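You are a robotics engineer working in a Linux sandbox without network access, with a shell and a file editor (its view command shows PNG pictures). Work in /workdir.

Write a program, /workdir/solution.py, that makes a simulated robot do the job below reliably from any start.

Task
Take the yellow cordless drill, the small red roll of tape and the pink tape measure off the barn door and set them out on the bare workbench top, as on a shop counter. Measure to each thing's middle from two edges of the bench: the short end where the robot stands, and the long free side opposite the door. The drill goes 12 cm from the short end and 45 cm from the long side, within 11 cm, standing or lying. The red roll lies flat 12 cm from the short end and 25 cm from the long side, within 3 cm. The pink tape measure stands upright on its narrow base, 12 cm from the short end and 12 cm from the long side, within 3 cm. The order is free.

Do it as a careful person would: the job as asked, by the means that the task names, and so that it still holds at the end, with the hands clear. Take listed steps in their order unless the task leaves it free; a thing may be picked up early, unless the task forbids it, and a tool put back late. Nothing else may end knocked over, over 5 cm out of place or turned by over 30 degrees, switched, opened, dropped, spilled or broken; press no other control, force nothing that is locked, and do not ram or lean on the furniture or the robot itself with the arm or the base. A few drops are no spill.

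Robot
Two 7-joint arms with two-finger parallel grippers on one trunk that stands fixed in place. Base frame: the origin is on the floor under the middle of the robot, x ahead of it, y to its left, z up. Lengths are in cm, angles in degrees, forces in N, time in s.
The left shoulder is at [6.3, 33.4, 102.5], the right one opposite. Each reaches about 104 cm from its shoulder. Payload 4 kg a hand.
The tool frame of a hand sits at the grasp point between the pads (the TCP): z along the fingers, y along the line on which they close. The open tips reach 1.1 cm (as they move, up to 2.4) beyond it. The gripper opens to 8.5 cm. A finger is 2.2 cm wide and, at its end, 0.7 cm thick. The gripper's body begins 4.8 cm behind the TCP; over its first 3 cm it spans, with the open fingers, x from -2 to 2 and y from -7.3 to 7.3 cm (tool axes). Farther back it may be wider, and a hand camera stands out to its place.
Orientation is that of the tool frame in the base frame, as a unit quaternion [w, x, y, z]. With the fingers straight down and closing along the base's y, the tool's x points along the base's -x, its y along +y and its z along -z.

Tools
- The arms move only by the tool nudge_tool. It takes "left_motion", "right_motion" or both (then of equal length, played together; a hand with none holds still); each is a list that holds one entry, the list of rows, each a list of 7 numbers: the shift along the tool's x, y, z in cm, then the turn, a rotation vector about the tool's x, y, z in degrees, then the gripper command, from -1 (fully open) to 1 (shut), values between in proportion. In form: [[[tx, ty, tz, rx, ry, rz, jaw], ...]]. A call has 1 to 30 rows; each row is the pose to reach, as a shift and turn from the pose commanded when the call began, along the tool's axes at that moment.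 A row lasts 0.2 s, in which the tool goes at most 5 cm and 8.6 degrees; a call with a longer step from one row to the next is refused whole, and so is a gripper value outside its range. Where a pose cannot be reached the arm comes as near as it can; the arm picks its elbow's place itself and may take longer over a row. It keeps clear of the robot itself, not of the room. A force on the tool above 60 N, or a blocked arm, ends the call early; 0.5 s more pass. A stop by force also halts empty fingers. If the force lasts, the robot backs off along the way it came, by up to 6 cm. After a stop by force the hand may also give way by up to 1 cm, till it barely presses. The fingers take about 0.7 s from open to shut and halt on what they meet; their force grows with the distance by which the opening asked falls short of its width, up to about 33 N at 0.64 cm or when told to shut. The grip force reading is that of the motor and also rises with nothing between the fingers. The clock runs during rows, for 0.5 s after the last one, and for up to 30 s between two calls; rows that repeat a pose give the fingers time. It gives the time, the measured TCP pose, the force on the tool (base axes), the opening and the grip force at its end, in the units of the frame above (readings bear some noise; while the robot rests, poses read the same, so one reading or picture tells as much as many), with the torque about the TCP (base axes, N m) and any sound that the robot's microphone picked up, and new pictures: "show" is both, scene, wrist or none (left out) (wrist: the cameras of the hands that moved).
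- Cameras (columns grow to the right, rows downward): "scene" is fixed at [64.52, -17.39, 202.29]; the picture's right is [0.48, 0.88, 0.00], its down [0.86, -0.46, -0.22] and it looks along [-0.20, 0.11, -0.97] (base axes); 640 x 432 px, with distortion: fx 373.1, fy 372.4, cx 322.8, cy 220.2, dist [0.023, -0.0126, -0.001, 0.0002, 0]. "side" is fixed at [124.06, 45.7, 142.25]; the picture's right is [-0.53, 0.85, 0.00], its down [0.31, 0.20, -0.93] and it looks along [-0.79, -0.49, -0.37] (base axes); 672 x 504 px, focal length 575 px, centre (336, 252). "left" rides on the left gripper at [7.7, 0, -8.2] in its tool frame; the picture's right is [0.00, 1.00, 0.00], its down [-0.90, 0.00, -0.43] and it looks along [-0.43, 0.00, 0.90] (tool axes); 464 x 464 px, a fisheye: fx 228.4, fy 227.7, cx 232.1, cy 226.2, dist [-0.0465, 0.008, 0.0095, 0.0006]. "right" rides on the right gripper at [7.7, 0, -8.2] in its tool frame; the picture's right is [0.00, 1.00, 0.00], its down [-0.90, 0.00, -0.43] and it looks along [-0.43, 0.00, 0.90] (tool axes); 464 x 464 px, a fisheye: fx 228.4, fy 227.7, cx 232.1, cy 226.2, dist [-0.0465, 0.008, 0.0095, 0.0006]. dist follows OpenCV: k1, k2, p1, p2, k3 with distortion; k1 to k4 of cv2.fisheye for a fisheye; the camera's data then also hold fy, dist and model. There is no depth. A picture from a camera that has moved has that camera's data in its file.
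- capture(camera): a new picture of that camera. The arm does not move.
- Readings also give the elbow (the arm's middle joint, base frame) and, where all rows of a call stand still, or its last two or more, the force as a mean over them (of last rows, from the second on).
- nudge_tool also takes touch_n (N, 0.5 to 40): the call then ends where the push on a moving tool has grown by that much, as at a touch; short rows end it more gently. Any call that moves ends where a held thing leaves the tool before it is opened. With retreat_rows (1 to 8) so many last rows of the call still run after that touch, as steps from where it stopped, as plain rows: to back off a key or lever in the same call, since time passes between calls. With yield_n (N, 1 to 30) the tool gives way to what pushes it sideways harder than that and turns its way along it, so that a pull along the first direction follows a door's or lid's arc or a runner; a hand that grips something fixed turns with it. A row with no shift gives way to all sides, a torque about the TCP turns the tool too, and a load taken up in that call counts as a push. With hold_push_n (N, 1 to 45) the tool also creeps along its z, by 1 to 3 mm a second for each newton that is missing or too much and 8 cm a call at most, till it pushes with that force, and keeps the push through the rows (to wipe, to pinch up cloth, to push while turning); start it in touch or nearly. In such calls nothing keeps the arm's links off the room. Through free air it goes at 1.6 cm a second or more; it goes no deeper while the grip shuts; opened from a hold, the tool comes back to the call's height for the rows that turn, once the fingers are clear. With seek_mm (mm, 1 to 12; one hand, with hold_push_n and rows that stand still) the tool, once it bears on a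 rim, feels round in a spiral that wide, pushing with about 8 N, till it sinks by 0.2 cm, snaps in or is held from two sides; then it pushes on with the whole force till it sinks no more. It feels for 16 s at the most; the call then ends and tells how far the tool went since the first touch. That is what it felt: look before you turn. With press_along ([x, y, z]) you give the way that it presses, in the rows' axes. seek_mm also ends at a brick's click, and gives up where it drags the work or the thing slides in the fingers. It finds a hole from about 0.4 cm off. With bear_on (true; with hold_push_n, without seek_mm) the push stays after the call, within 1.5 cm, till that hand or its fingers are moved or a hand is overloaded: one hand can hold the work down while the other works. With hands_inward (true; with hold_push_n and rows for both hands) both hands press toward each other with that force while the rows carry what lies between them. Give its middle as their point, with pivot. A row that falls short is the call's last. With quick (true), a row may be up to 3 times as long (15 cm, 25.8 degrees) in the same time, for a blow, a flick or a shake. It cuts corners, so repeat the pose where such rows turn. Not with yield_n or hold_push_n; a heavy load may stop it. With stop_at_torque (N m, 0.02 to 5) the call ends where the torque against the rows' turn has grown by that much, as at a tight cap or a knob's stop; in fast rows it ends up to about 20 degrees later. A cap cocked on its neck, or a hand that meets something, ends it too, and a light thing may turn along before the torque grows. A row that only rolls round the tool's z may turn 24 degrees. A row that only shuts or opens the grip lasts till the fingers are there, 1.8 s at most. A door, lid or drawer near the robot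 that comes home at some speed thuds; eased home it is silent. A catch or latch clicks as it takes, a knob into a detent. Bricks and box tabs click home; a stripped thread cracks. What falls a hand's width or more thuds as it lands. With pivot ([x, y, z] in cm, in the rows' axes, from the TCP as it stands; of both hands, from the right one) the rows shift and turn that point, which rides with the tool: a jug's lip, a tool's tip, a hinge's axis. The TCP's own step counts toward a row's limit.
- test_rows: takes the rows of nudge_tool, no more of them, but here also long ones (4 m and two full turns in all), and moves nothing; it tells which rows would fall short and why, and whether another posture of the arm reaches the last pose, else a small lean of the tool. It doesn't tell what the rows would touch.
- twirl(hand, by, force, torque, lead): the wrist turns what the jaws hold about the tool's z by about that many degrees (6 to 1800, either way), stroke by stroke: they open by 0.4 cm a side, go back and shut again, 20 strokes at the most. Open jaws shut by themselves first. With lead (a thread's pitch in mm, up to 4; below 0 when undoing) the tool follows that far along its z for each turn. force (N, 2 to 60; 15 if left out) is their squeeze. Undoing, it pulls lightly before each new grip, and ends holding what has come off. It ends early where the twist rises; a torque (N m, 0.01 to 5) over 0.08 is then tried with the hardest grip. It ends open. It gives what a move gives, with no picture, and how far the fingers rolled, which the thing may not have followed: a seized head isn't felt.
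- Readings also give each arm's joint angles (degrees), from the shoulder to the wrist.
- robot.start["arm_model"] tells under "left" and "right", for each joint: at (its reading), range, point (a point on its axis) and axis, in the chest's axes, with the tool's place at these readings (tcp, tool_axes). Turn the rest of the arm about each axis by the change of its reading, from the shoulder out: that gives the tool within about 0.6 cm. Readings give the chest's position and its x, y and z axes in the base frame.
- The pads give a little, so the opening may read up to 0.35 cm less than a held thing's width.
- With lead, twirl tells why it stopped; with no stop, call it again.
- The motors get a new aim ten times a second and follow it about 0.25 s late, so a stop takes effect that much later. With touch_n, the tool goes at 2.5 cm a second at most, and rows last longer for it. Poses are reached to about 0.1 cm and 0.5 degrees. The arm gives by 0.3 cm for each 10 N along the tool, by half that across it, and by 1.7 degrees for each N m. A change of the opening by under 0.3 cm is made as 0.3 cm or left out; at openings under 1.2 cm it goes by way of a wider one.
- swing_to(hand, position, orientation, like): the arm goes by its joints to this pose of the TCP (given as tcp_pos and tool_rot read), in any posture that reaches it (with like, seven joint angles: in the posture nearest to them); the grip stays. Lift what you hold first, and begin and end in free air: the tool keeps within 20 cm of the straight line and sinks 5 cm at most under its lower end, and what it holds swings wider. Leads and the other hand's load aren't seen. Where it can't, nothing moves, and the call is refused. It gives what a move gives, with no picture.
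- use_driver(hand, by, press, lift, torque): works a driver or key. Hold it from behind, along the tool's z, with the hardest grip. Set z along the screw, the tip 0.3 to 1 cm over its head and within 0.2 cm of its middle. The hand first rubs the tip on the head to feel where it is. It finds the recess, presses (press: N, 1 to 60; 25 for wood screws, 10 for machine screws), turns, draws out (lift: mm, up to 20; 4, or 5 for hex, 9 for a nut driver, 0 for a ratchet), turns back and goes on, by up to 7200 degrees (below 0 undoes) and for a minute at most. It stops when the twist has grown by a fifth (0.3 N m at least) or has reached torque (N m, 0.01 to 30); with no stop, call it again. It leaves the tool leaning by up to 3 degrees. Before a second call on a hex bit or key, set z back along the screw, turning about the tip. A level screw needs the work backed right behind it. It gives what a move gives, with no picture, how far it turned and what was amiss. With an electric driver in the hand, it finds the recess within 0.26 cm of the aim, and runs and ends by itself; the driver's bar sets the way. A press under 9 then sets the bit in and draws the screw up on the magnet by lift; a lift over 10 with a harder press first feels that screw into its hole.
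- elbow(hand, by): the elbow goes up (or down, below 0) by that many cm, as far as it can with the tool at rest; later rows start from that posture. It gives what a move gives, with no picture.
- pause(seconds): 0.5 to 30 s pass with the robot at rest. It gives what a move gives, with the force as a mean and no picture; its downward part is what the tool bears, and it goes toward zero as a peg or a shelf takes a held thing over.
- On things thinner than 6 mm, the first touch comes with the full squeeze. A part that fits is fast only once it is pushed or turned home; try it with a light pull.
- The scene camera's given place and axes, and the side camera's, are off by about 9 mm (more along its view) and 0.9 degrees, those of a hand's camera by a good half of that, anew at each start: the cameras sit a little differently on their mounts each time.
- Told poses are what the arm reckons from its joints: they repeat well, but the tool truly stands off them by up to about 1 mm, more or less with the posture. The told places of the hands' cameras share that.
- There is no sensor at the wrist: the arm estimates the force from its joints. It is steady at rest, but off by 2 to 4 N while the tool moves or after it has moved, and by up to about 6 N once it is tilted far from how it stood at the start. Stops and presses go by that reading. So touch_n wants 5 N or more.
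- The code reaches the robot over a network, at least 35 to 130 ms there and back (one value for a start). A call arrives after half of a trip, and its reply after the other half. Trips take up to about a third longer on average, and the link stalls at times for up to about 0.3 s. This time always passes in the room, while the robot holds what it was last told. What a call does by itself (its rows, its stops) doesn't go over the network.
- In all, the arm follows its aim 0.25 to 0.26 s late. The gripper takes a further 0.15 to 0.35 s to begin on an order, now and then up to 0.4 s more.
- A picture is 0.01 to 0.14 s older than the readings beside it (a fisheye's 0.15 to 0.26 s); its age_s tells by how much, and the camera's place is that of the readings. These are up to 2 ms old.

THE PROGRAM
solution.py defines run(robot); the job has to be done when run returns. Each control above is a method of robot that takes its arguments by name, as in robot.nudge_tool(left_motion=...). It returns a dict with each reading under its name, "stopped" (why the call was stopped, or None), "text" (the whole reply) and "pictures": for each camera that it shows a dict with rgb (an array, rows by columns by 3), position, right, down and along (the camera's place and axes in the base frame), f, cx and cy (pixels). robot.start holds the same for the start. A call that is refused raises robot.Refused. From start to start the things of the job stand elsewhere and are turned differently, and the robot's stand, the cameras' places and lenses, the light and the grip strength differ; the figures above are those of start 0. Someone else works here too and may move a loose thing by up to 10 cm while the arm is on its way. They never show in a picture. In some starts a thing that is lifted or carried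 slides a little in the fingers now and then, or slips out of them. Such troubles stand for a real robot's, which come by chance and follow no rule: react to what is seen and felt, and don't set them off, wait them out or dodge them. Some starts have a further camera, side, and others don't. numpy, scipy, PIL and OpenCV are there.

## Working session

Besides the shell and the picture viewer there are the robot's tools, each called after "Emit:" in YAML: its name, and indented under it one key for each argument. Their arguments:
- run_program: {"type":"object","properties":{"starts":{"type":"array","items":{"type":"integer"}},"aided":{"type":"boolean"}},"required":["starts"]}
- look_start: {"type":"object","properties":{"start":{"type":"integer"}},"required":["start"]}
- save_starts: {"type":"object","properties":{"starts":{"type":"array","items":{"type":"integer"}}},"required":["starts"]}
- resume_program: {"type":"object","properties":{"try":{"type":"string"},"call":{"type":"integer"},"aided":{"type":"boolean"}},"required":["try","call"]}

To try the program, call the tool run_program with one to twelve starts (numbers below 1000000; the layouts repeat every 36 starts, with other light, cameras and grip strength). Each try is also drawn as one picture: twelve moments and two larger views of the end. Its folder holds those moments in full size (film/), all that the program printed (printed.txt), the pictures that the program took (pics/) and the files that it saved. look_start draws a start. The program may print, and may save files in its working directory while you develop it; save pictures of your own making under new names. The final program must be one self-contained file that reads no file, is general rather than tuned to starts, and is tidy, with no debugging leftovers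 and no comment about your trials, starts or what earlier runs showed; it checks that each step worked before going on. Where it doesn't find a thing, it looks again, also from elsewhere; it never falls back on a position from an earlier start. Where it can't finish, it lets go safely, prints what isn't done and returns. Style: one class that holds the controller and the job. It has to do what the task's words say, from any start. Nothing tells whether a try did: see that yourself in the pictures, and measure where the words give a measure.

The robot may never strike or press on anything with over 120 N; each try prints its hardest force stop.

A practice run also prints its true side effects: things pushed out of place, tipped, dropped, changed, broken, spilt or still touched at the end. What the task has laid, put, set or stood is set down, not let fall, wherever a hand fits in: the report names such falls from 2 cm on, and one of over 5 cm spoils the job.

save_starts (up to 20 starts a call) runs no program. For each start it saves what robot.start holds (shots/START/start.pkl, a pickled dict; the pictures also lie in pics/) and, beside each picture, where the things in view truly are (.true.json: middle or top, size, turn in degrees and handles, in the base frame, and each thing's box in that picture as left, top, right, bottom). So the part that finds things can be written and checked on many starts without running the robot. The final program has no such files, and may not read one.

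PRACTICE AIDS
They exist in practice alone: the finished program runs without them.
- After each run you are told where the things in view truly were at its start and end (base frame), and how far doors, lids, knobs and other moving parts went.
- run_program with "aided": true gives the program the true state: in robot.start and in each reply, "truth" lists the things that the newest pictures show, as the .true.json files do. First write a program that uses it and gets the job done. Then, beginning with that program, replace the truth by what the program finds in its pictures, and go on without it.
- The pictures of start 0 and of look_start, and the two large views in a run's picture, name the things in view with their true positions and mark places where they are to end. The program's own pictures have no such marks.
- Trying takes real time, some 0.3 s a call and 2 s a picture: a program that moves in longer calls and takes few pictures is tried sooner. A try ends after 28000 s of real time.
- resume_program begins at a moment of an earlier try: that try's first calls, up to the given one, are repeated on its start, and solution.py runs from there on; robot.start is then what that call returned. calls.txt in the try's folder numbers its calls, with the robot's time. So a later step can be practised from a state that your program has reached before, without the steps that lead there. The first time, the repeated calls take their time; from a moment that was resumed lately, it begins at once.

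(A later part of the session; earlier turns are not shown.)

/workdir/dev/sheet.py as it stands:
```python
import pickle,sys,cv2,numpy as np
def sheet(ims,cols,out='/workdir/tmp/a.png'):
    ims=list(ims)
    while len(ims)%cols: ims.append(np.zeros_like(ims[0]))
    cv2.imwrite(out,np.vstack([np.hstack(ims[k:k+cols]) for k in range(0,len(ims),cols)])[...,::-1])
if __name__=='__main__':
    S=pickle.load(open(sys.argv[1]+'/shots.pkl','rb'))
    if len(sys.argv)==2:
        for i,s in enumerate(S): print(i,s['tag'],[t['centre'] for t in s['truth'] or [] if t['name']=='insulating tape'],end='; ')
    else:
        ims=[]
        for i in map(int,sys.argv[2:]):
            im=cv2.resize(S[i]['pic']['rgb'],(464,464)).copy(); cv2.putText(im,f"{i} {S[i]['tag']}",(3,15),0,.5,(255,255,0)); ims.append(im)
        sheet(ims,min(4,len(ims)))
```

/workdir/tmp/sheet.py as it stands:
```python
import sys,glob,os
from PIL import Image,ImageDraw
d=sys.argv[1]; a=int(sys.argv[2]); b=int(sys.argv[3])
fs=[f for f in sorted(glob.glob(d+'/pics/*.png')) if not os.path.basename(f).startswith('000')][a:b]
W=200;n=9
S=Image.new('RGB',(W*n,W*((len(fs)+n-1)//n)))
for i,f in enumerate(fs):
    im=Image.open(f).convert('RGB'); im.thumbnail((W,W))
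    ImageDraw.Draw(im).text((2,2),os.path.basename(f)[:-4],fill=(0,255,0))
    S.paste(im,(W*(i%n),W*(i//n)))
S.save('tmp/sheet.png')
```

View /workdir/tmp/s32.png

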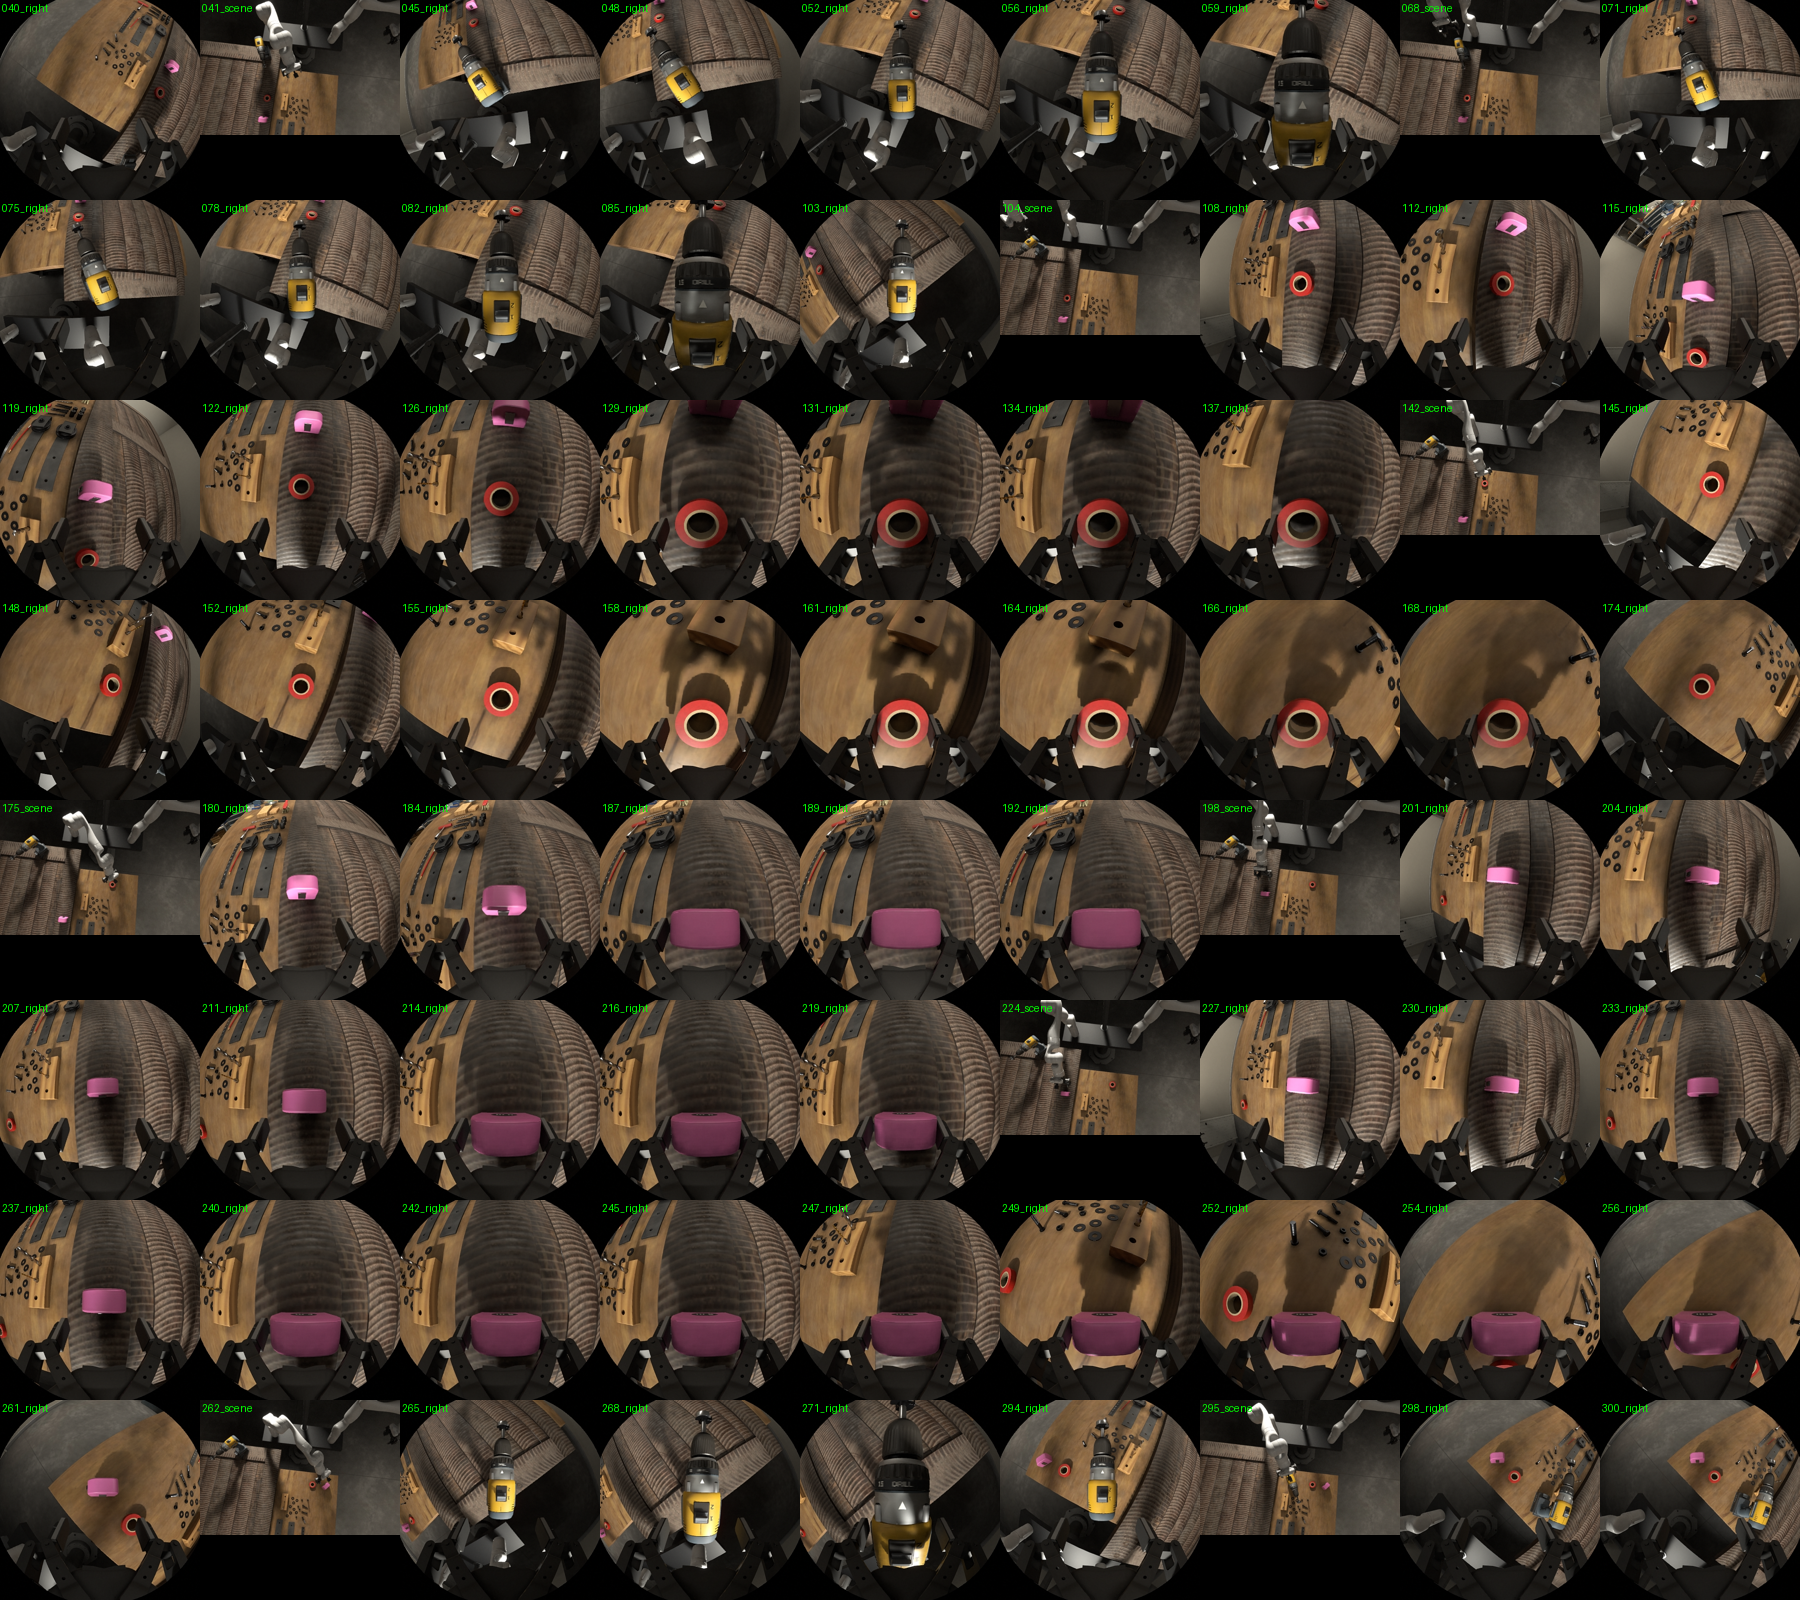

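Emit:
run_program:
  starts: [47,61,67,1001,2002,3003,4004,5005,6006,7007,8008,9009]

```text
start 47: the program ran to its end; ended at 297 s after 175 calls; force stops 0; side effects: none; picture: runs/016_start47/film.png
truly, at the start (base frame, cm): cordless drill middle [30.1, -34.3, 105.4], turned 112.0 degrees; workbench top top [139.0, 10.5, 86.0], turned 90.0 degrees; insulating tape middle [53.9, -26.5, 91.3], turned 150.0 degrees; tape measure middle [82.7, -29.5, 93.9], turned 90.0 degrees; drill chuck middle [40.4, -30.1, 112.6], turned to -0.0 degrees (shut 0.0, open 360.0); chuck sleeve middle [40.5, -30.0, 112.6], turned to 0.0 degrees (shut 0.0, open 180.0); drill clutch collar middle [36.9, -31.5, 112.6], turned to 0.0 degrees (shut 0.0, open 240.0); drill gear slider middle [29.8, -34.4, 116.2], slid to 0.0 (shut 0.0, open 1.2); 35 mm Forstner bit middle [44.5, -28.4, 112.6], turned 112.0 degrees; drill direction switch middle [30.4, -33.6, 108.9], slid to 0.5 (shut -0.5, open 0.5); drill trigger middle [31.8, -33.6, 106.7], slid to -0.0 (shut 0.0, open 0.9); black battery pack release key middle [35.1, -32.2, 95.3], turned to -0.0 degrees (shut 0.0, open 9.0); black battery pack middle [30.9, -33.9, 93.0], turned 112.0 degrees; hex bolt middle [71.2, 11.8, 88.8], turned 107.0 degrees
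truly, at the end (base frame, cm): cordless drill middle [55.5, -5.3, 101.0], turned 118.0 degrees; workbench top top [139.0, 10.5, 86.0], turned 90.0 degrees; insulating tape middle [55.7, 14.7, 86.9], turned -175.0 degrees; tape measure middle [55.9, 27.5, 89.5], turned 141.0 degrees; drill gear slider middle [55.2, -5.5, 111.8], slid to 0.0 (shut 0.0, open 1.2); drill clutch collar middle [61.9, -1.9, 108.2], turned to 0.0 degrees (shut 0.0, open 240.0); drill direction switch middle [55.6, -4.7, 104.5], slid to 0.5 (shut -0.5, open 0.5); drill chuck middle [65.2, 0.0, 108.2], turned to 0.0 degrees (shut 0.0, open 360.0); chuck sleeve middle [65.4, 0.0, 108.2], turned to 0.0 degrees (shut 0.0, open 180.0); drill trigger middle [57.0, -4.5, 102.3], slid to -0.0 (shut 0.0, open 0.9); 35 mm Forstner bit middle [69.2, 2.1, 108.2], turned 118.0 degrees; black battery pack release key middle [60.2, -2.8, 90.9], turned to -0.0 degrees (shut 0.0, open 9.0); black battery pack middle [56.2, -4.9, 88.6], turned 118.0 degrees
truly, parts that move: drill chuck turns from 0 (shut) to 360 (open) degrees: -0 at the start, -0 to -0 on the way, 0 at the end; chuck sleeve turns from 0 (shut) to 180 (open) degrees: 0 at the start, 0 to 0 on the way, 0 at the end; drill clutch collar turns from 0 (shut) to 240 (open) degrees: 0 at the start, 0 to 0 on the way, 0 at the end; drill gear slider slides from 0 (shut) to 12 (open) mm: 0 at the start, 0 to 0 on the way, 0 at the end; drill direction switch slides from -5 (shut) to 5 (open) mm: 5 at the start, 5 to 5 on the way, 5 at the end; drill trigger slides from 0 (shut) to 9 (open) mm: -0 at the start, -0 to -0 on the way, -0 at the end; black battery pack release key turns from 0 (shut) to 9 (open) degrees: -0 at the start, -0 to -0 on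 the way, -0 at the end
All three things are in place.

start 61: the simulator could not run this start; take another

start 67: the program ran to its end; ended at 288 s after 168 calls; force stops 0; side effects: none; picture: runs/016_start67/film.png
truly, at the start (base frame, cm): cordless drill middle [29.9, -29.1, 105.4], turned 113.0 degrees; insulating tape middle [67.5, -23.1, 91.3], turned -93.0 degrees; tape measure middle [82.4, -19.6, 93.9], turned 90.0 degrees; drill chuck middle [40.1, -24.8, 112.6], turned to -0.0 degrees (shut 0.0, open 360.0); chuck sleeve middle [40.3, -24.7, 112.6], turned to 0.0 degrees (shut 0.0, open 180.0); drill clutch collar middle [36.6, -26.3, 112.6], turned to 0.0 degrees (shut 0.0, open 240.0); 35 mm Forstner bit middle [44.2, -23.0, 112.6], turned 113.0 degrees; drill gear slider middle [29.6, -29.3, 116.2], slid to 0.0 (shut 0.0, open 1.2); drill direction switch middle [30.2, -28.5, 108.9], slid to 0.5 (shut -0.5, open 0.5); drill trigger middle [31.5, -28.4, 106.7], slid to -0.0 (shut 0.0, open 0.9); black battery pack release key middle [34.9, -27.0, 95.3], turned to -0.0 degrees (shut 0.0, open 9.0); black battery pack middle [30.7, -28.8, 93.0], turned 113.0 degrees
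truly, at the end (base frame, cm): cordless drill middle [55.7, -0.4, 101.0], turned 123.0 degrees; workbench top top [139.0, 15.5, 86.0], turned 90.0 degrees; insulating tape middle [55.8, 19.6, 86.9], turned -56.0 degrees; tape measure middle [55.7, 32.5, 89.5], turned 143.0 degrees; drill gear slider middle [55.4, -0.6, 111.8], slid to -0.0 (shut 0.0, open 1.2); drill clutch collar middle [61.8, 3.6, 108.2], turned to 0.0 degrees (shut 0.0, open 240.0); drill direction switch middle [55.8, 0.3, 104.5], slid to 0.5 (shut -0.5, open 0.5); drill chuck middle [65.0, 5.7, 108.2], turned to 0.0 degrees (shut 0.0, open 360.0); chuck sleeve middle [65.1, 5.7, 108.2], turned to 0.0 degrees (shut 0.0, open 180.0); drill trigger middle [57.2, 0.5, 102.3], slid to -0.0 (shut 0.0, open 0.9); 35 mm Forstner bit middle [68.7, 8.1, 108.2], turned 123.0 degrees; black battery pack release key middle [60.3, 2.5, 90.9], turned to -0.0 degrees (shut 0.0, open 9.0); black battery pack middle [56.4, 0.0, 88.6], turned 123.0 degrees
truly, parts that move: drill chuck turns from 0 (shut) to 360 (open) degrees: -0 at the start, -0 to -0 on the way, 0 at the end; chuck sleeve turns from 0 (shut) to 180 (open) degrees: 0 at the start, 0 to 0 on the way, 0 at the end; drill clutch collar turns from 0 (shut) to 240 (open) degrees: 0 at the start, 0 to 0 on the way, 0 at the end; drill gear slider slides from 0 (shut) to 12 (open) mm: 0 at the start, 0 to 0 on the way, -0 at the end; drill direction switch slides from -5 (shut) to 5 (open) mm: 5 at the start, 5 to 5 on the way, 5 at the end; drill trigger slides from 0 (shut) to 9 (open) mm: -0 at the start, -0 to -0 on the way, -0 at the end; black battery pack release key turns from 0 (shut) to 9 (open) degrees: -0 at the start, -0 to -0 on the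 way, -0 at the end
All three things are in place.

start 1001: the program ran to its end; ended at 476 s after 284 calls; force stops 0; side effects: none; picture: runs/016_start1001/film.png
truly, at the start (base frame, cm): cordless drill middle [39.8, -29.1, 105.4], turned 112.0 degrees; workbench top top [149.0, 15.6, 86.0], turned 90.0 degrees; insulating tape middle [56.5, -21.0, 91.3], turned -133.0 degrees; tape measure middle [96.7, -24.8, 93.9], turned 90.0 degrees; drill gear slider middle [39.4, -29.2, 116.2], slid to 0.0 (shut 0.0, open 1.2); drill direction switch middle [40.0, -28.5, 108.9], slid to 0.5 (shut -0.5, open 0.5); drill clutch collar middle [46.5, -26.4, 112.6], turned to 0.0 degrees (shut 0.0, open 240.0); drill trigger middle [41.4, -28.5, 106.7], slid to -0.0 (shut 0.0, open 0.9); drill chuck middle [50.0, -24.9, 112.6], turned to -0.0 degrees (shut 0.0, open 360.0); chuck sleeve middle [50.2, -24.9, 112.6], turned to 0.0 degrees (shut 0.0, open 180.0); 35 mm Forstner bit middle [54.2, -23.3, 112.6], turned 112.0 degrees; black battery pack release key middle [44.8, -27.1, 95.3], turned to -0.0 degrees (shut 0.0, open 9.0); black battery pack middle [40.5, -28.8, 93.0], turned 112.0 degrees
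truly, at the end (base frame, cm): cordless drill middle [65.4, -0.3, 101.0], turned 119.0 degrees; workbench top top [149.0, 15.6, 86.0], turned 90.0 degrees; insulating tape middle [65.3, 19.9, 86.9], turned -99.0 degrees; tape measure middle [65.5, 32.4, 89.5], turned -131.0 degrees; drill gear slider middle [65.1, -0.4, 111.8], slid to 0.0 (shut 0.0, open 1.2); drill direction switch middle [65.6, 0.4, 104.5], slid to 0.5 (shut -0.5, open 0.5); drill clutch collar middle [71.8, 3.3, 108.2], turned to 0.0 degrees (shut 0.0, open 240.0); drill trigger middle [67.0, 0.6, 102.3], slid to -0.0 (shut 0.0, open 0.9); drill chuck middle [75.1, 5.1, 108.2], turned to 0.0 degrees (shut 0.0, open 360.0); chuck sleeve middle [75.3, 5.2, 108.2], turned to 0.0 degrees (shut 0.0, open 180.0); 35 mm Forstner bit middle [79.0, 7.3, 108.2], turned 119.0 degrees; black battery pack release key middle [70.2, 2.4, 90.9], turned to -0.0 degrees (shut 0.0, open 9.0); black battery pack middle [66.2, 0.1, 88.6], turned 119.0 degrees
truly, parts that move: drill gear slider slides from 0 (shut) to 12 (open) mm: 0 at the start, 0 to 0 on the way, 0 at the end; drill direction switch slides from -5 (shut) to 5 (open) mm: 5 at the start, 5 to 5 on the way, 5 at the end; drill clutch collar turns from 0 (shut) to 240 (open) degrees: 0 at the start, 0 to 0 on the way, 0 at the end; drill trigger slides from 0 (shut) to 9 (open) mm: -0 at the start, -0 to -0 on the way, -0 at the end; drill chuck turns from 0 (shut) to 360 (open) degrees: -0 at the start, -0 to -0 on the way, 0 at the end; chuck sleeve turns from 0 (shut) to 180 (open) degrees: 0 at the start, 0 to 0 on the way, 0 at the end; black battery pack release key turns from 0 (shut) to 9 (open) degrees: -0 at the start, -0 to -0 on the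 way, -0 at the end
All three things are in place.

start 2002: the program ran to its end; ended at 295 s after 170 calls; force stops 0; side effects: none; picture: runs/016_start2002/film.png
truly, at the start (base frame, cm): cordless drill middle [34.8, -29.1, 105.4], turned 112.0 degrees; insulating tape middle [62.4, -21.5, 91.3], turned -93.0 degrees; tape measure middle [95.9, -22.4, 93.9], turned 90.0 degrees; drill clutch collar middle [41.5, -26.4, 112.6], turned to 0.0 degrees (shut 0.0, open 240.0); drill chuck middle [45.0, -25.0, 112.6], turned to -0.0 degrees (shut 0.0, open 360.0); chuck sleeve middle [45.2, -24.9, 112.6], turned to 0.0 degrees (shut 0.0, open 180.0); drill gear slider middle [34.4, -29.2, 116.2], slid to 0.0 (shut 0.0, open 1.2); drill direction switch middle [35.0, -28.5, 108.9], slid to 0.5 (shut -0.5, open 0.5); drill trigger middle [36.4, -28.5, 106.7], slid to -0.0 (shut 0.0, open 0.9); 35 mm Forstner bit middle [49.2, -23.3, 112.6], turned 112.0 degrees; black battery pack release key middle [39.8, -27.1, 95.3], turned to -0.0 degrees (shut 0.0, open 9.0); black battery pack middle [35.5, -28.8, 93.0], turned 112.0 degrees
truly, at the end (base frame, cm): cordless drill middle [60.2, -0.3, 101.0], turned 121.0 degrees; workbench top top [144.0, 15.6, 86.0], turned 90.0 degrees; insulating tape middle [60.7, 20.0, 86.9], turned -61.0 degrees; tape measure middle [60.7, 33.0, 89.5], turned 141.0 degrees; drill gear slider middle [59.9, -0.5, 111.8], slid to 0.0 (shut 0.0, open 1.2); drill direction switch middle [60.4, 0.4, 104.5], slid to 0.5 (shut -0.5, open 0.5); drill clutch collar middle [66.4, 3.5, 108.2], turned to 0.0 degrees (shut 0.0, open 240.0); drill chuck middle [69.7, 5.5, 108.2], turned to 0.0 degrees (shut 0.0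, open 360.0); chuck sleeve middle [69.8, 5.6, 108.2], turned to 0.0 degrees (shut 0.0, open 180.0); drill trigger middle [61.7, 0.6, 102.3], slid to -0.0 (shut 0.0, open 0.9); 35 mm Forstner bit middle [73.5, 7.9, 108.2], turned 121.0 degrees; black battery pack release key middle [64.8, 2.5, 90.9], turned to -0.0 degrees (shut 0.0, open 9.0); black battery pack middle [61.0, 0.2, 88.6], turned 121.0 degrees
truly, parts that move: drill clutch collar turns from 0 (shut) to 240 (open) degrees: 0 at the start, 0 to 0 on the way, 0 at the end; drill chuck turns from 0 (shut) to 360 (open) degrees: -0 at the start, -0 to -0 on the way, 0 at the end; chuck sleeve turns from 0 (shut) to 180 (open) degrees: 0 at the start, 0 to 0 on the way, 0 at the end; drill gear slider slides from 0 (shut) to 12 (open) mm: 0 at the start, 0 to 0 on the way, 0 at the end; drill direction switch slides from -5 (shut) to 5 (open) mm: 5 at the start, 5 to 5 on the way, 5 at the end; drill trigger slides from 0 (shut) to 9 (open) mm: -0 at the start, -0 to -0 on the way, -0 at the end; black battery pack release key turns from 0 (shut) to 9 (open) degrees: -0 at the start, -0 to -0 on the way, -0 at the end; hanger wheel turns from 0 (shut) to 360 (open) degrees: 0 at the start, 0 to 0 on the way, 0 at the end
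All three things are in place.

start 3003: the program ran to its end; ended at 334 s after 184 calls; force stops 0; side effects: none; picture: runs/016_start3003/film.png
truly, at the start (base frame, cm): cordless drill middle [34.7, -29.1, 105.4], turned 112.0 degrees; insulating tape middle [54.3, -24.6, 91.3], turned 160.0 degrees; tape measure middle [93.2, -21.5, 93.9], turned 90.0 degrees; drill gear slider middle [34.4, -29.3, 116.2], slid to 0.0 (shut 0.0, open 1.2); drill clutch collar middle [41.5, -26.4, 112.6], turned to 0.0 degrees (shut 0.0, open 240.0); drill chuck middle [45.0, -25.0, 112.6], turned to -0.0 degrees (shut 0.0, open 360.0); chuck sleeve middle [45.2, -24.9, 112.6], turned to 0.0 degrees (shut 0.0, open 180.0); drill direction switch middle [35.0, -28.5, 108.9], slid to 0.5 (shut -0.5, open 0.5); drill trigger middle [36.4, -28.5, 106.7], slid to -0.0 (shut 0.0, open 0.9); 35 mm Forstner bit middle [49.2, -23.3, 112.6], turned 112.0 degrees; black battery pack release key middle [39.7, -27.1, 95.3], turned to -0.0 degrees (shut 0.0, open 9.0); black battery pack middle [35.5, -28.8, 93.0], turned 112.0 degrees
truly, at the end (base frame, cm): cordless drill middle [59.8, -0.9, 101.0], turned 121.0 degrees; workbench top top [144.0, 15.5, 86.0], turned 90.0 degrees; insulating tape middle [60.8, 19.7, 86.9], turned -166.0 degrees; tape measure middle [60.8, 32.7, 89.5], turned 142.0 degrees; drill gear slider middle [59.5, -1.0, 111.8], slid to 0.0 (shut 0.0, open 1.2); drill direction switch middle [60.0, -0.2, 104.5], slid to 0.5 (shut -0.5, open 0.5); drill clutch collar middle [66.1, 2.9, 108.2], turned to 0.0 degrees (shut 0.0, open 240.0); drill chuck middle [69.3, 4.9, 108.2], turned to 0.0 degrees (shut 0.0, open 360.0); chuck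 sleeve middle [69.5, 5.0, 108.2], turned to 0.0 degrees (shut 0.0, open 180.0); drill trigger middle [61.3, 0.0, 102.3], slid to -0.0 (shut 0.0, open 0.9); 35 mm Forstner bit middle [73.1, 7.2, 108.2], turned 121.0 degrees; black battery pack release key middle [64.5, 1.9, 90.9], turned to -0.0 degrees (shut 0.0, open 9.0); black battery pack middle [60.6, -0.4, 88.6], turned 121.0 degrees
truly, parts that move: drill gear slider slides from 0 (shut) to 12 (open) mm: 0 at the start, 0 to 0 on the way, 0 at the end; drill clutch collar turns from 0 (shut) to 240 (open) degrees: 0 at the start, 0 to 0 on the way, 0 at the end; drill chuck turns from 0 (shut) to 360 (open) degrees: -0 at the start, -0 to -0 on the way, 0 at the end; chuck sleeve turns from 0 (shut) to 180 (open) degrees: 0 at the start, 0 to 0 on the way, 0 at the end; drill direction switch slides from -5 (shut) to 5 (open) mm: 5 at the start, 5 to 5 on the way, 5 at the end; drill trigger slides from 0 (shut) to 9 (open) mm: -0 at the start, -0 to -0 on the way, -0 at the end; black battery pack release key turns from 0 (shut) to 9 (open) degrees: -0 at the start, -0 to -0 on the way, -0 at the end; hanger wheel turns from 0 (shut) to 360 (open) degrees: 0 at the start, 0 to 0 on the way, 0 at the end
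All three things are in place.

start 4004: the program ran to its end; ended at 321 s after 183 calls; force stops 0; side effects: none; picture: runs/016_start4004/film.png
truly, at the start (base frame, cm): cordless drill middle [39.8, -44.1, 105.4], turned 112.0 degrees; insulating tape middle [63.0, -34.1, 91.3], turned 166.0 degrees; tape measure middle [87.3, -39.8, 93.9], turned 90.0 degrees; drill gear slider middle [39.4, -44.2, 116.2], slid to 0.0 (shut 0.0, open 1.2); drill direction switch middle [40.0, -43.5, 108.9], slid to 0.5 (shut -0.5, open 0.5); drill clutch collar middle [46.5, -41.4, 112.6], turned to 0.0 degrees (shut 0.0, open 240.0); drill trigger middle [41.4, -43.5, 106.7], slid to -0.0 (shut 0.0, open 0.9); drill chuck middle [50.1, -39.9, 112.6], turned to -0.0 degrees (shut 0.0, open 360.0); chuck sleeve middle [50.2, -39.9, 112.6], turned to 0.0 degrees (shut 0.0, open 180.0); 35 mm Forstner bit middle [54.2, -38.3, 112.6], turned 112.0 degrees; black battery pack release key middle [44.8, -42.1, 95.3], turned to -0.0 degrees (shut 0.0, open 9.0); black battery pack middle [40.5, -43.8, 93.0], turned 112.0 degrees
truly, at the end (base frame, cm): cordless drill middle [65.7, -15.1, 101.0], turned 106.0 degrees; workbench top top [149.0, 0.6, 86.0], turned 90.0 degrees; insulating tape middle [65.8, 4.9, 86.9], turned -142.0 degrees; tape measure middle [65.8, 17.9, 89.5], turned 131.0 degrees; drill gear slider middle [65.4, -15.2, 111.8], slid to 0.0 (shut 0.0, open 1.2); drill direction switch middle [66.0, -14.5, 104.5], slid to 0.5 (shut -0.5, open 0.5); drill clutch collar middle [72.7, -13.1, 108.2], turned to 0.0 degrees (shut 0.0, open 240.0); drill trigger middle [67.4, -14.7, 102.3], slid to -0.0 (shut 0.0, open 0.9); drill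 chuck middle [76.4, -12.1, 108.2], turned to 0.0 degrees (shut 0.0, open 360.0); chuck sleeve middle [76.5, -12.0, 108.2], turned to 0.0 degrees (shut 0.0, open 180.0); 35 mm Forstner bit middle [80.6, -10.8, 108.2], turned 106.0 degrees; black battery pack release key middle [70.9, -13.6, 90.9], turned to -0.0 degrees (shut 0.0, open 9.0); black battery pack middle [66.5, -14.9, 88.6], turned 106.0 degrees
truly, parts that move: drill gear slider slides from 0 (shut) to 12 (open) mm: 0 at the start, 0 to 0 on the way, 0 at the end; drill direction switch slides from -5 (shut) to 5 (open) mm: 5 at the start, 5 to 5 on the way, 5 at the end; drill clutch collar turns from 0 (shut) to 240 (open) degrees: 0 at the start, 0 to 0 on the way, 0 at the end; drill trigger slides from 0 (shut) to 9 (open) mm: -0 at the start, -0 to -0 on the way, -0 at the end; drill chuck turns from 0 (shut) to 360 (open) degrees: -0 at the start, -0 to -0 on the way, 0 at the end; chuck sleeve turns from 0 (shut) to 180 (open) degrees: 0 at the start, 0 to 0 on the way, 0 at the end; black battery pack release key turns from 0 (shut) to 9 (open) degrees: -0 at the start, -0 to -0 on the way, -0 at the end
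All three things are in place.

start 5005: the program ran to its end; ended at 299 s after 171 calls; force stops 0; side effects: none; picture: runs/016_start5005/film.png
truly, at the start (base frame, cm): cordless drill middle [7.5, -55.8, 105.4], turned 67.0 degrees; workbench top top [116.3, -101.5, 86.0], turned 45.0 degrees; insulating tape middle [38.8, -80.3, 91.3], turned -15.0 degrees; tape measure middle [54.3, -86.7, 93.9], turned 45.0 degrees; drill gear slider middle [7.2, -55.6, 116.2], slid to 0.0 (shut 0.0, open 1.2); drill clutch collar middle [14.2, -58.6, 112.6], turned to 0.0 degrees (shut 0.0, open 240.0); drill chuck middle [17.7, -60.1, 112.6], turned to -0.0 degrees (shut 0.0, open 360.0); chuck sleeve middle [17.8, -60.2, 112.6], turned to 0.0 degrees (shut 0.0, open 180.0); drill direction switch middle [8.1, -55.5, 108.9], slid to 0.5 (shut -0.5, open 0.5); drill trigger middle [9.1, -56.5, 106.7], slid to -0.0 (shut 0.0, open 0.9); 35 mm Forstner bit middle [21.8, -61.8, 112.6], turned 67.0 degrees; black battery pack release key middle [12.5, -57.9, 95.3], turned to -0.0 degrees (shut 0.0, open 9.0); black battery pack middle [8.3, -56.1, 93.0], turned 67.0 degrees
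truly, at the end (base frame, cm): cordless drill middle [45.9, -53.5, 101.0], turned 63.0 degrees; workbench top top [116.3, -101.5, 86.0], turned 45.0 degrees; insulating tape middle [60.6, -39.4, 86.9], turned 33.0 degrees; tape measure middle [69.7, -30.5, 89.5], turned 92.0 degrees; drill gear slider middle [45.5, -53.3, 111.8], slid to 0.0 (shut 0.0, open 1.2); drill direction switch middle [46.5, -53.2, 104.5], slid to 0.5 (shut -0.5, open 0.5); drill clutch collar middle [52.4, -56.7, 108.2], turned to 0.0 degrees (shut 0.0, open 240.0); drill trigger middle [47.4, -54.2, 102.3], slid to -0.0 (shut 0.0, open 0.9); drill chuck middle [55.8, -58.4, 108.2], turned to 0.0 degrees (shut 0.0, open 360.0); chuck sleeve middle [55.9, -58.5, 108.2], turned to 0.0 degrees (shut 0.0, open 180.0); 35 mm Forstner bit middle [59.8, -60.4, 108.2], turned 63.0 degrees; black battery pack release key middle [50.7, -55.9, 90.9], turned to -0.0 degrees (shut 0.0, open 9.0); black battery pack middle [46.6, -53.8, 88.6], turned 63.0 degrees
truly, parts that move: drill gear slider slides from 0 (shut) to 12 (open) mm: 0 at the start, 0 to 0 on the way, 0 at the end; drill clutch collar turns from 0 (shut) to 240 (open) degrees: 0 at the start, 0 to 0 on the way, 0 at the end; drill chuck turns from 0 (shut) to 360 (open) degrees: -0 at the start, -0 to -0 on the way, 0 at the end; chuck sleeve turns from 0 (shut) to 180 (open) degrees: 0 at the start, 0 to 0 on the way, 0 at the end; drill direction switch slides from -5 (shut) to 5 (open) mm: 5 at the start, 5 to 5 on the way, 5 at the end; drill trigger slides from 0 (shut) to 9 (open) mm: -0 at the start, -0 to -0 on the way, -0 at the end; black battery pack release key turns from 0 (shut) to 9 (open) degrees: -0 at the start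, -0 to -0 on the way, -0 at the end
All three things are in place.

start 6006: the program ran to its end; ended at 400 s after 240 calls; force stops 0; side effects: none; picture: runs/016_start6006/film.png
truly, at the start (base frame, cm): cordless drill middle [4.0, -52.2, 105.4], turned 67.0 degrees; workbench top top [112.8, -98.0, 86.0], turned 45.0 degrees; insulating tape middle [28.3, -63.1, 91.3], turned 23.0 degrees; tape measure middle [52.2, -90.9, 93.9], turned 45.0 degrees; drill clutch collar middle [10.7, -55.1, 112.6], turned to 0.0 degrees (shut 0.0, open 240.0); drill chuck middle [14.2, -56.6, 112.6], turned to -0.0 degrees (shut 0.0, open 360.0); chuck sleeve middle [14.3, -56.6, 112.6], turned to 0.0 degrees (shut 0.0, open 180.0); drill gear slider middle [3.6, -52.1, 116.2], slid to 0.0 (shut 0.0, open 1.2); 35 mm Forstner bit middle [18.3, -58.3, 112.6], turned 67.0 degrees; drill direction switch middle [4.6, -51.9, 108.9], slid to 0.5 (shut -0.5, open 0.5); drill trigger middle [5.6, -52.9, 106.7], slid to -0.0 (shut 0.0, open 0.9); black battery pack release key middle [8.9, -54.3, 95.3], turned to -0.0 degrees (shut 0.0, open 9.0); black battery pack middle [4.7, -52.6, 93.0], turned 67.0 degrees
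truly, at the end (base frame, cm): cordless drill middle [42.5, -49.9, 101.0], turned 65.0 degrees; workbench top top [112.8, -98.0, 86.0], turned 45.0 degrees; insulating tape middle [56.8, -36.0, 86.9], turned 72.0 degrees; tape measure middle [66.1, -26.9, 89.5], turned 96.0 degrees; drill gear slider middle [42.1, -49.8, 111.8], slid to 0.0 (shut 0.0, open 1.2); drill direction switch middle [43.1, -49.6, 104.5], slid to 0.5 (shut -0.5, open 0.5); drill clutch collar middle [49.1, -52.9, 108.2], turned to 0.0 degrees (shut 0.0, open 240.0); drill trigger middle [44.0, -50.6, 102.3], slid to -0.0 (shut 0.0, open 0.9); drill chuck middle [52.6, -54.5, 108.2], turned to -0.0 degrees (shut 0.0, open 360.0); chuck sleeve middle [52.7, -54.6, 108.2], turned to 0.0 degrees (shut 0.0, open 180.0); 35 mm Forstner bit middle [56.6, -56.4, 108.2], turned 65.0 degrees; black battery pack release key middle [47.4, -52.2, 90.9], turned to -0.0 degrees (shut 0.0, open 9.0); black battery pack middle [43.2, -50.3, 88.6], turned 65.0 degrees
truly, parts that move: drill clutch collar turns from 0 (shut) to 240 (open) degrees: 0 at the start, 0 to 0 on the way, 0 at the end; drill chuck turns from 0 (shut) to 360 (open) degrees: -0 at the start, -0 to -0 on the way, -0 at the end; chuck sleeve turns from 0 (shut) to 180 (open) degrees: 0 at the start, 0 to 0 on the way, 0 at the end; drill gear slider slides from 0 (shut) to 12 (open) mm: 0 at the start, 0 to 0 on the way, 0 at the end; drill direction switch slides from -5 (shut) to 5 (open) mm: 5 at the start, 5 to 5 on the way, 5 at the end; drill trigger slides from 0 (shut) to 9 (open) mm: -0 at the start, -0 to -0 on the way, -0 at the end; black battery pack release key turns from 0 (shut) to 9 (open) degrees: -0 at the start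, -0 to -0 on the way, -0 at the end; hanger wheel turns from 0 (shut) to 360 (open) degrees: 0 at the start, 0 to 0 on the way, 0 at the end
All three things are in place.

start 7007: the program ran to its end; ended at 339 s after 200 calls; force stops 0; side effects: none; picture: runs/016_start7007/film.png
truly, at the start (base frame, cm): cordless drill middle [30.1, -34.3, 105.4], turned 112.0 degrees; workbench top top [139.0, 10.5, 86.0], turned 90.0 degrees; insulating tape middle [56.6, -30.1, 91.3], turned -88.0 degrees; tape measure middle [78.4, -30.0, 93.9], turned 90.0 degrees; drill clutch collar middle [36.9, -31.5, 112.6], turned to 0.0 degrees (shut 0.0, open 240.0); drill chuck middle [40.4, -30.1, 112.6], turned to -0.0 degrees (shut 0.0, open 360.0); chuck sleeve middle [40.5, -30.0, 112.6], turned to 0.0 degrees (shut 0.0, open 180.0); drill gear slider middle [29.8, -34.4, 116.2], slid to 0.0 (shut 0.0, open 1.2); 35 mm Forstner bit middle [44.5, -28.4, 112.6], turned 112.0 degrees; drill direction switch middle [30.4, -33.6, 108.9], slid to 0.5 (shut -0.5, open 0.5); drill trigger middle [31.7, -33.6, 106.7], slid to -0.0 (shut 0.0, open 0.9); black battery pack release key middle [35.1, -32.2, 95.3], turned to -0.0 degrees (shut 0.0, open 9.0); black battery pack middle [30.9, -34.0, 93.0], turned 112.0 degrees
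truly, at the end (base frame, cm): cordless drill middle [54.3, -6.2, 101.0], turned 120.0 degrees; workbench top top [139.0, 10.5, 86.0], turned 90.0 degrees; insulating tape middle [55.9, 14.8, 86.9], turned -46.0 degrees; tape measure middle [55.7, 27.6, 89.5], turned 141.0 degrees; drill gear slider middle [54.0, -6.4, 111.8], slid to 0.0 (shut 0.0, open 1.2); drill clutch collar middle [60.6, -2.6, 108.2], turned to 0.0 degrees (shut 0.0, open 240.0); drill direction switch middle [54.4, -5.6, 104.5], slid to 0.5 (shut -0.5, open 0.5); drill chuck middle [63.9, -0.7, 108.2], turned to 0.0 degrees (shut 0.0, open 360.0); chuck sleeve middle [64.0, -0.6, 108.2], turned to 0.0 degrees (shut 0.0, open 180.0); drill trigger middle [55.8, -5.4, 102.3], slid to -0.0 (shut 0.0, open 0.9); 35 mm Forstner bit middle [67.7, 1.5, 108.2], turned 120.0 degrees; black battery pack release key middle [58.9, -3.5, 90.9], turned to -0.0 degrees (shut 0.0, open 9.0); black battery pack middle [55.0, -5.8, 88.6], turned 120.0 degrees
truly, parts that move: drill clutch collar turns from 0 (shut) to 240 (open) degrees: 0 at the start, 0 to 0 on the way, 0 at the end; drill chuck turns from 0 (shut) to 360 (open) degrees: -0 at the start, -0 to -0 on the way, 0 at the end; chuck sleeve turns from 0 (shut) to 180 (open) degrees: 0 at the start, 0 to 0 on the way, 0 at the end; drill gear slider slides from 0 (shut) to 12 (open) mm: 0 at the start, 0 to 0 on the way, 0 at the end; drill direction switch slides from -5 (shut) to 5 (open) mm: 5 at the start, 5 to 5 on the way, 5 at the end; drill trigger slides from 0 (shut) to 9 (open) mm: -0 at the start, -0 to -0 on the way, -0 at the end; black battery pack release key turns from 0 (shut) to 9 (open) degrees: -0 at the start, -0 to -0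 on the way, -0 at the end
All three things are in place.

start 8008: the program ran to its end; ended at 317 s after 184 calls; force stops 0; side effects: none; picture: runs/016_start8008/film.png
truly, at the start (base frame, cm): cordless drill middle [39.8, -39.1, 105.4], turned 112.0 degrees; insulating tape middle [76.5, -30.5, 91.3], turned 92.0 degrees; tape measure middle [91.9, -27.7, 93.9], turned 90.0 degrees; drill gear slider middle [39.4, -39.2, 116.2], slid to 0.0 (shut 0.0, open 1.2); drill direction switch middle [40.0, -38.5, 108.9], slid to 0.5 (shut -0.5, open 0.5); drill clutch collar middle [46.5, -36.4, 112.6], turned to 0.0 degrees (shut 0.0, open 240.0); drill trigger middle [41.4, -38.5, 106.7], slid to -0.0 (shut 0.0, open 0.9); drill chuck middle [50.1, -34.9, 112.6], turned to -0.0 degrees (shut 0.0, open 360.0); chuck sleeve middle [50.2, -34.9, 112.6], turned to 0.0 degrees (shut 0.0, open 180.0); 35 mm Forstner bit middle [54.2, -33.3, 112.6], turned 112.0 degrees; black battery pack release key middle [44.8, -37.1, 95.3], turned to -0.0 degrees (shut 0.0, open 9.0); black battery pack middle [40.5, -38.8, 93.0], turned 112.0 degrees
truly, at the end (base frame, cm): cordless drill middle [65.8, -9.7, 101.0], turned 111.0 degrees; workbench top top [149.0, 5.6, 86.0], turned 90.0 degrees; insulating tape middle [65.7, 10.3, 86.9], turned 127.0 degrees; tape measure middle [65.7, 23.1, 89.5], turned 135.0 degrees; drill gear slider middle [65.4, -9.8, 111.8], slid to 0.0 (shut 0.0, open 1.2); drill direction switch middle [66.0, -9.0, 104.5], slid to 0.5 (shut -0.5, open 0.5); drill clutch collar middle [72.5, -7.0, 108.2], turned to 0.0 degrees (shut 0.0, open 240.0); drill trigger middle [67.4, -9.0, 102.3], slid to -0.0 (shut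 0.0, open 0.9); drill chuck middle [76.1, -5.6, 108.2], turned to 0.0 degrees (shut 0.0, open 360.0); chuck sleeve middle [76.2, -5.6, 108.2], turned to 0.0 degrees (shut 0.0, open 180.0); 35 mm Forstner bit middle [80.3, -4.0, 108.2], turned 111.0 degrees; black battery pack release key middle [70.8, -7.7, 90.9], turned to -0.0 degrees (shut 0.0, open 9.0); black battery pack middle [66.5, -9.3, 88.6], turned 111.0 degrees
truly, parts that move: drill gear slider slides from 0 (shut) to 12 (open) mm: 0 at the start, 0 to 0 on the way, 0 at the end; drill direction switch slides from -5 (shut) to 5 (open) mm: 5 at the start, 5 to 5 on the way, 5 at the end; drill clutch collar turns from 0 (shut) to 240 (open) degrees: 0 at the start, 0 to 0 on the way, 0 at the end; drill trigger slides from 0 (shut) to 9 (open) mm: -0 at the start, -0 to -0 on the way, -0 at the end; drill chuck turns from 0 (shut) to 360 (open) degrees: -0 at the start, -0 to -0 on the way, 0 at the end; chuck sleeve turns from 0 (shut) to 180 (open) degrees: 0 at the start, 0 to 0 on the way, 0 at the end; black battery pack release key turns from 0 (shut) to 9 (open) degrees: -0 at the start, -0 to -0 on the way, -0 at the end
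All three things are in place.

start 9009: the program ran to its end; ended at 364 s after 222 calls; force stops 0; side effects: none; picture: runs/016_start9009/film.png
truly, at the start (base frame, cm): cordless drill middle [34.7, -29.1, 105.4], turned 112.0 degrees; insulating tape middle [66.4, -19.0, 91.3], turned -155.0 degrees; tape measure middle [94.6, -24.7, 93.9], turned 90.0 degrees; drill gear slider middle [34.4, -29.3, 116.2], slid to 0.0 (shut 0.0, open 1.2); drill clutch collar middle [41.5, -26.4, 112.6], turned to 0.0 degrees (shut 0.0, open 240.0); drill chuck middle [45.0, -25.0, 112.6], turned to -0.0 degrees (shut 0.0, open 360.0); chuck sleeve middle [45.2, -24.9, 112.6], turned to 0.0 degrees (shut 0.0, open 180.0); drill direction switch middle [35.0, -28.5, 108.9], slid to 0.5 (shut -0.5, open 0.5); drill trigger middle [36.4, -28.5, 106.7], slid to -0.0 (shut 0.0, open 0.9); 35 mm Forstner bit middle [49.2, -23.3, 112.6], turned 112.0 degrees; black battery pack release key middle [39.7, -27.1, 95.3], turned to -0.0 degrees (shut 0.0, open 9.0); black battery pack middle [35.5, -28.8, 93.0], turned 112.0 degrees
truly, at the end (base frame, cm): cordless drill middle [60.3, -0.5, 101.0], turned 121.0 degrees; workbench top top [144.0, 15.5, 86.0], turned 90.0 degrees; insulating tape middle [60.9, 19.8, 86.9], turned -120.0 degrees; tape measure middle [60.8, 32.7, 89.5], turned 141.0 degrees; drill gear slider middle [60.0, -0.7, 111.8], slid to 0.0 (shut 0.0, open 1.2); drill direction switch middle [60.4, 0.1, 104.5], slid to 0.5 (shut -0.5, open 0.5); drill clutch collar middle [66.5, 3.3, 108.2], turned to 0.0 degrees (shut 0.0, open 240.0); drill chuck middle [69.8, 5.3, 108.2], turned to 0.0 degrees (shut 0.0, open 360.0); chuck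 sleeve middle [69.9, 5.3, 108.2], turned to 0.0 degrees (shut 0.0, open 180.0); drill trigger middle [61.8, 0.4, 102.3], slid to -0.0 (shut 0.0, open 0.9); 35 mm Forstner bit middle [73.6, 7.6, 108.2], turned 121.0 degrees; black battery pack release key middle [64.9, 2.3, 90.9], turned to -0.0 degrees (shut 0.0, open 9.0); black battery pack middle [61.0, -0.1, 88.6], turned 121.0 degrees
truly, parts that move: drill gear slider slides from 0 (shut) to 12 (open) mm: 0 at the start, 0 to 0 on the way, 0 at the end; drill clutch collar turns from 0 (shut) to 240 (open) degrees: 0 at the start, 0 to 0 on the way, 0 at the end; drill chuck turns from 0 (shut) to 360 (open) degrees: -0 at the start, -0 to -0 on the way, 0 at the end; chuck sleeve turns from 0 (shut) to 180 (open) degrees: 0 at the start, 0 to 0 on the way, 0 at the end; drill direction switch slides from -5 (shut) to 5 (open) mm: 5 at the start, 5 to 5 on the way, 5 at the end; drill trigger slides from 0 (shut) to 9 (open) mm: -0 at the start, -0 to -0 on the way, -0 at the end; black battery pack release key turns from 0 (shut) to 9 (open) degrees: -0 at the start, -0 to -0 on the way, -0 at the end; hanger wheel turns from 0 (shut) to 360 (open) degrees: 0 at the start, 0 to 0 on the way, 0 at the end
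All three things are in place.
```

```bash
cd /workdir && python3 - <<'E'
import numpy as np
R={47:((139,10.5),0,(55.5,-5.3),(55.7,14.7),(55.9,27.5)),
67:((139,15.5),0,(55.7,-0.4),(55.8,19.6),(55.7,32.5)),
1001:((149,15.6),0,(65.4,-0.3),(65.3,19.9),(65.5,32.4)),
2002:((144,15.6),0,(60.2,-0.3),(60.7,20.0),(60.7,33.0)),
3003:((144,15.5),0,(59.8,-0.9),(60.8,19.7),(60.8,32.7)),
4004:((149,0.6),0,(65.7,-15.1),(65.8,4.9),(65.8,17.9)),
5005:((116.3,-101.5),-45,(45.9,-53.5),(60.6,-39.4),(69.7,-30.5)),
6006:((112.8,-98),-45,(42.5,-49.9),(56.8,-36.0),(66.1,-26.9)),
7007:((139,10.5),0,(54.3,-6.2),(55.9,14.8),(55.7,27.6)),
8008:((149,5.6),0,(65.8,-9.7),(65.7,10.3),(65.7,23.1)),
9009:((144,15.5),0,(60.3,-0.5),(60.9,19.8),(60.8,32.7))}
for k,(c,y,d,r,t) in R.items():
    a=np.radians(y);u=np.array([np.cos(a),np.sin(a)]);v=np.array([u[1],-u[0]])
    co=np.array(c)-95*u-29.5*v
    print(k,[round(float(np.linalg.norm(np.array(p[:2])-(co+g[0]*u+g[1]*v))),1) for p,g in ((d,(12,45)),(r,(12,25)),(t,(12,12)))])
E
python3 - <<'E'
import glob,re
for d in sorted(glob.glob('/workdir/runs/01[456]_*')):
    try: calls=[l.split()[-1] for l in open(d+'/calls.txt')]
    except OSError: continue
    if not calls: continue
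    sc=sorted(int(re.search(r'(\d+)_scene',f).group(1)) for f in glob.glob(d+'/pics/*_scene.png'))
    print(d[-14:], 'attempts:', len([s for s in sc if s>50]), sc)
E
python3 tmp/sheet.py runs/016_start1001 18 90
```

```text
47 [0.6, 0.4, 0.5]
67 [0.5, 0.4, 0.6]
1001 [0.7, 0.7, 0.9]
2002 [0.9, 0.3, 0.3]
3003 [1.5, 0.4, 0.4]
4004 [0.4, 0.3, 0.3]
5005 [0.8, 0.3, 0.3]
6006 [0.7, 0.5, 0.4]
7007 [2.1, 0.2, 0.5]
8008 [0.3, 0.4, 0.3]
9009 [0.9, 0.2, 0.4]
ns/014_start24 attempts: 6 [0, 6, 37, 41, 77, 118, 145, 176, 208, 240]
ns/014_start26 attempts: 11 [0, 6, 37, 41, 74, 100, 134, 178, 205, 232, 258, 292, 317, 349, 378]
ns/014_start27 attempts: 4 [0, 6, 37, 74, 119, 152, 189]
ns/014_start28 attempts: 5 [0, 6, 37, 74, 102, 140, 177, 212]
ns/014_start29 attempts: 4 [0, 6, 37, 41, 77, 122, 160, 195]
ns/015_start30 attempts: 9 [0, 6, 38, 66, 92, 126, 167, 203, 234, 258, 289, 316]
ns/015_start32 attempts: 8 [0, 6, 37, 41, 68, 104, 142, 175, 198, 224, 262, 295]
ns/015_start33 attempts: 6 [0, 6, 37, 69, 96, 156, 182, 220, 252]
ns/015_start34 attempts: 6 [0, 6, 37, 71, 117, 147, 177, 213, 245]
ns/015_start35 attempts: 6 [0, 6, 37, 64, 99, 140, 166, 205, 238]
/016_start1001 attempts: 9 [0, 6, 37, 74, 119, 151, 178, 209, 229, 249, 279, 313]
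/016_start2002 attempts: 4 [0, 6, 37, 74, 119, 157, 192]
/016_start3003 attempts: 5 [0, 6, 38, 74, 120, 131, 173, 208]
/016_start4004 attempts: 5 [0, 6, 38, 75, 103, 139, 172, 207]
ns/016_start47 attempts: 4 [0, 6, 37, 41, 79, 124, 157, 198]
/016_start5005 attempts: 4 [0, 6, 38, 42, 79, 124, 161, 194]
/016_start6006 attempts: 7 [0, 6, 38, 72, 98, 147, 169, 204, 238, 269]
ns/016_start67 attempts: 4 [0, 6, 37, 73, 120, 155, 189]
/016_start7007 attempts: 5 [0, 6, 37, 75, 117, 148, 179, 219]
/016_start8008 attempts: 5 [0, 6, 38, 75, 103, 139, 174, 208]
/016_start9009 attempts: 6 [0, 6, 38, 42, 79, 121, 152, 176, 216, 248]
```

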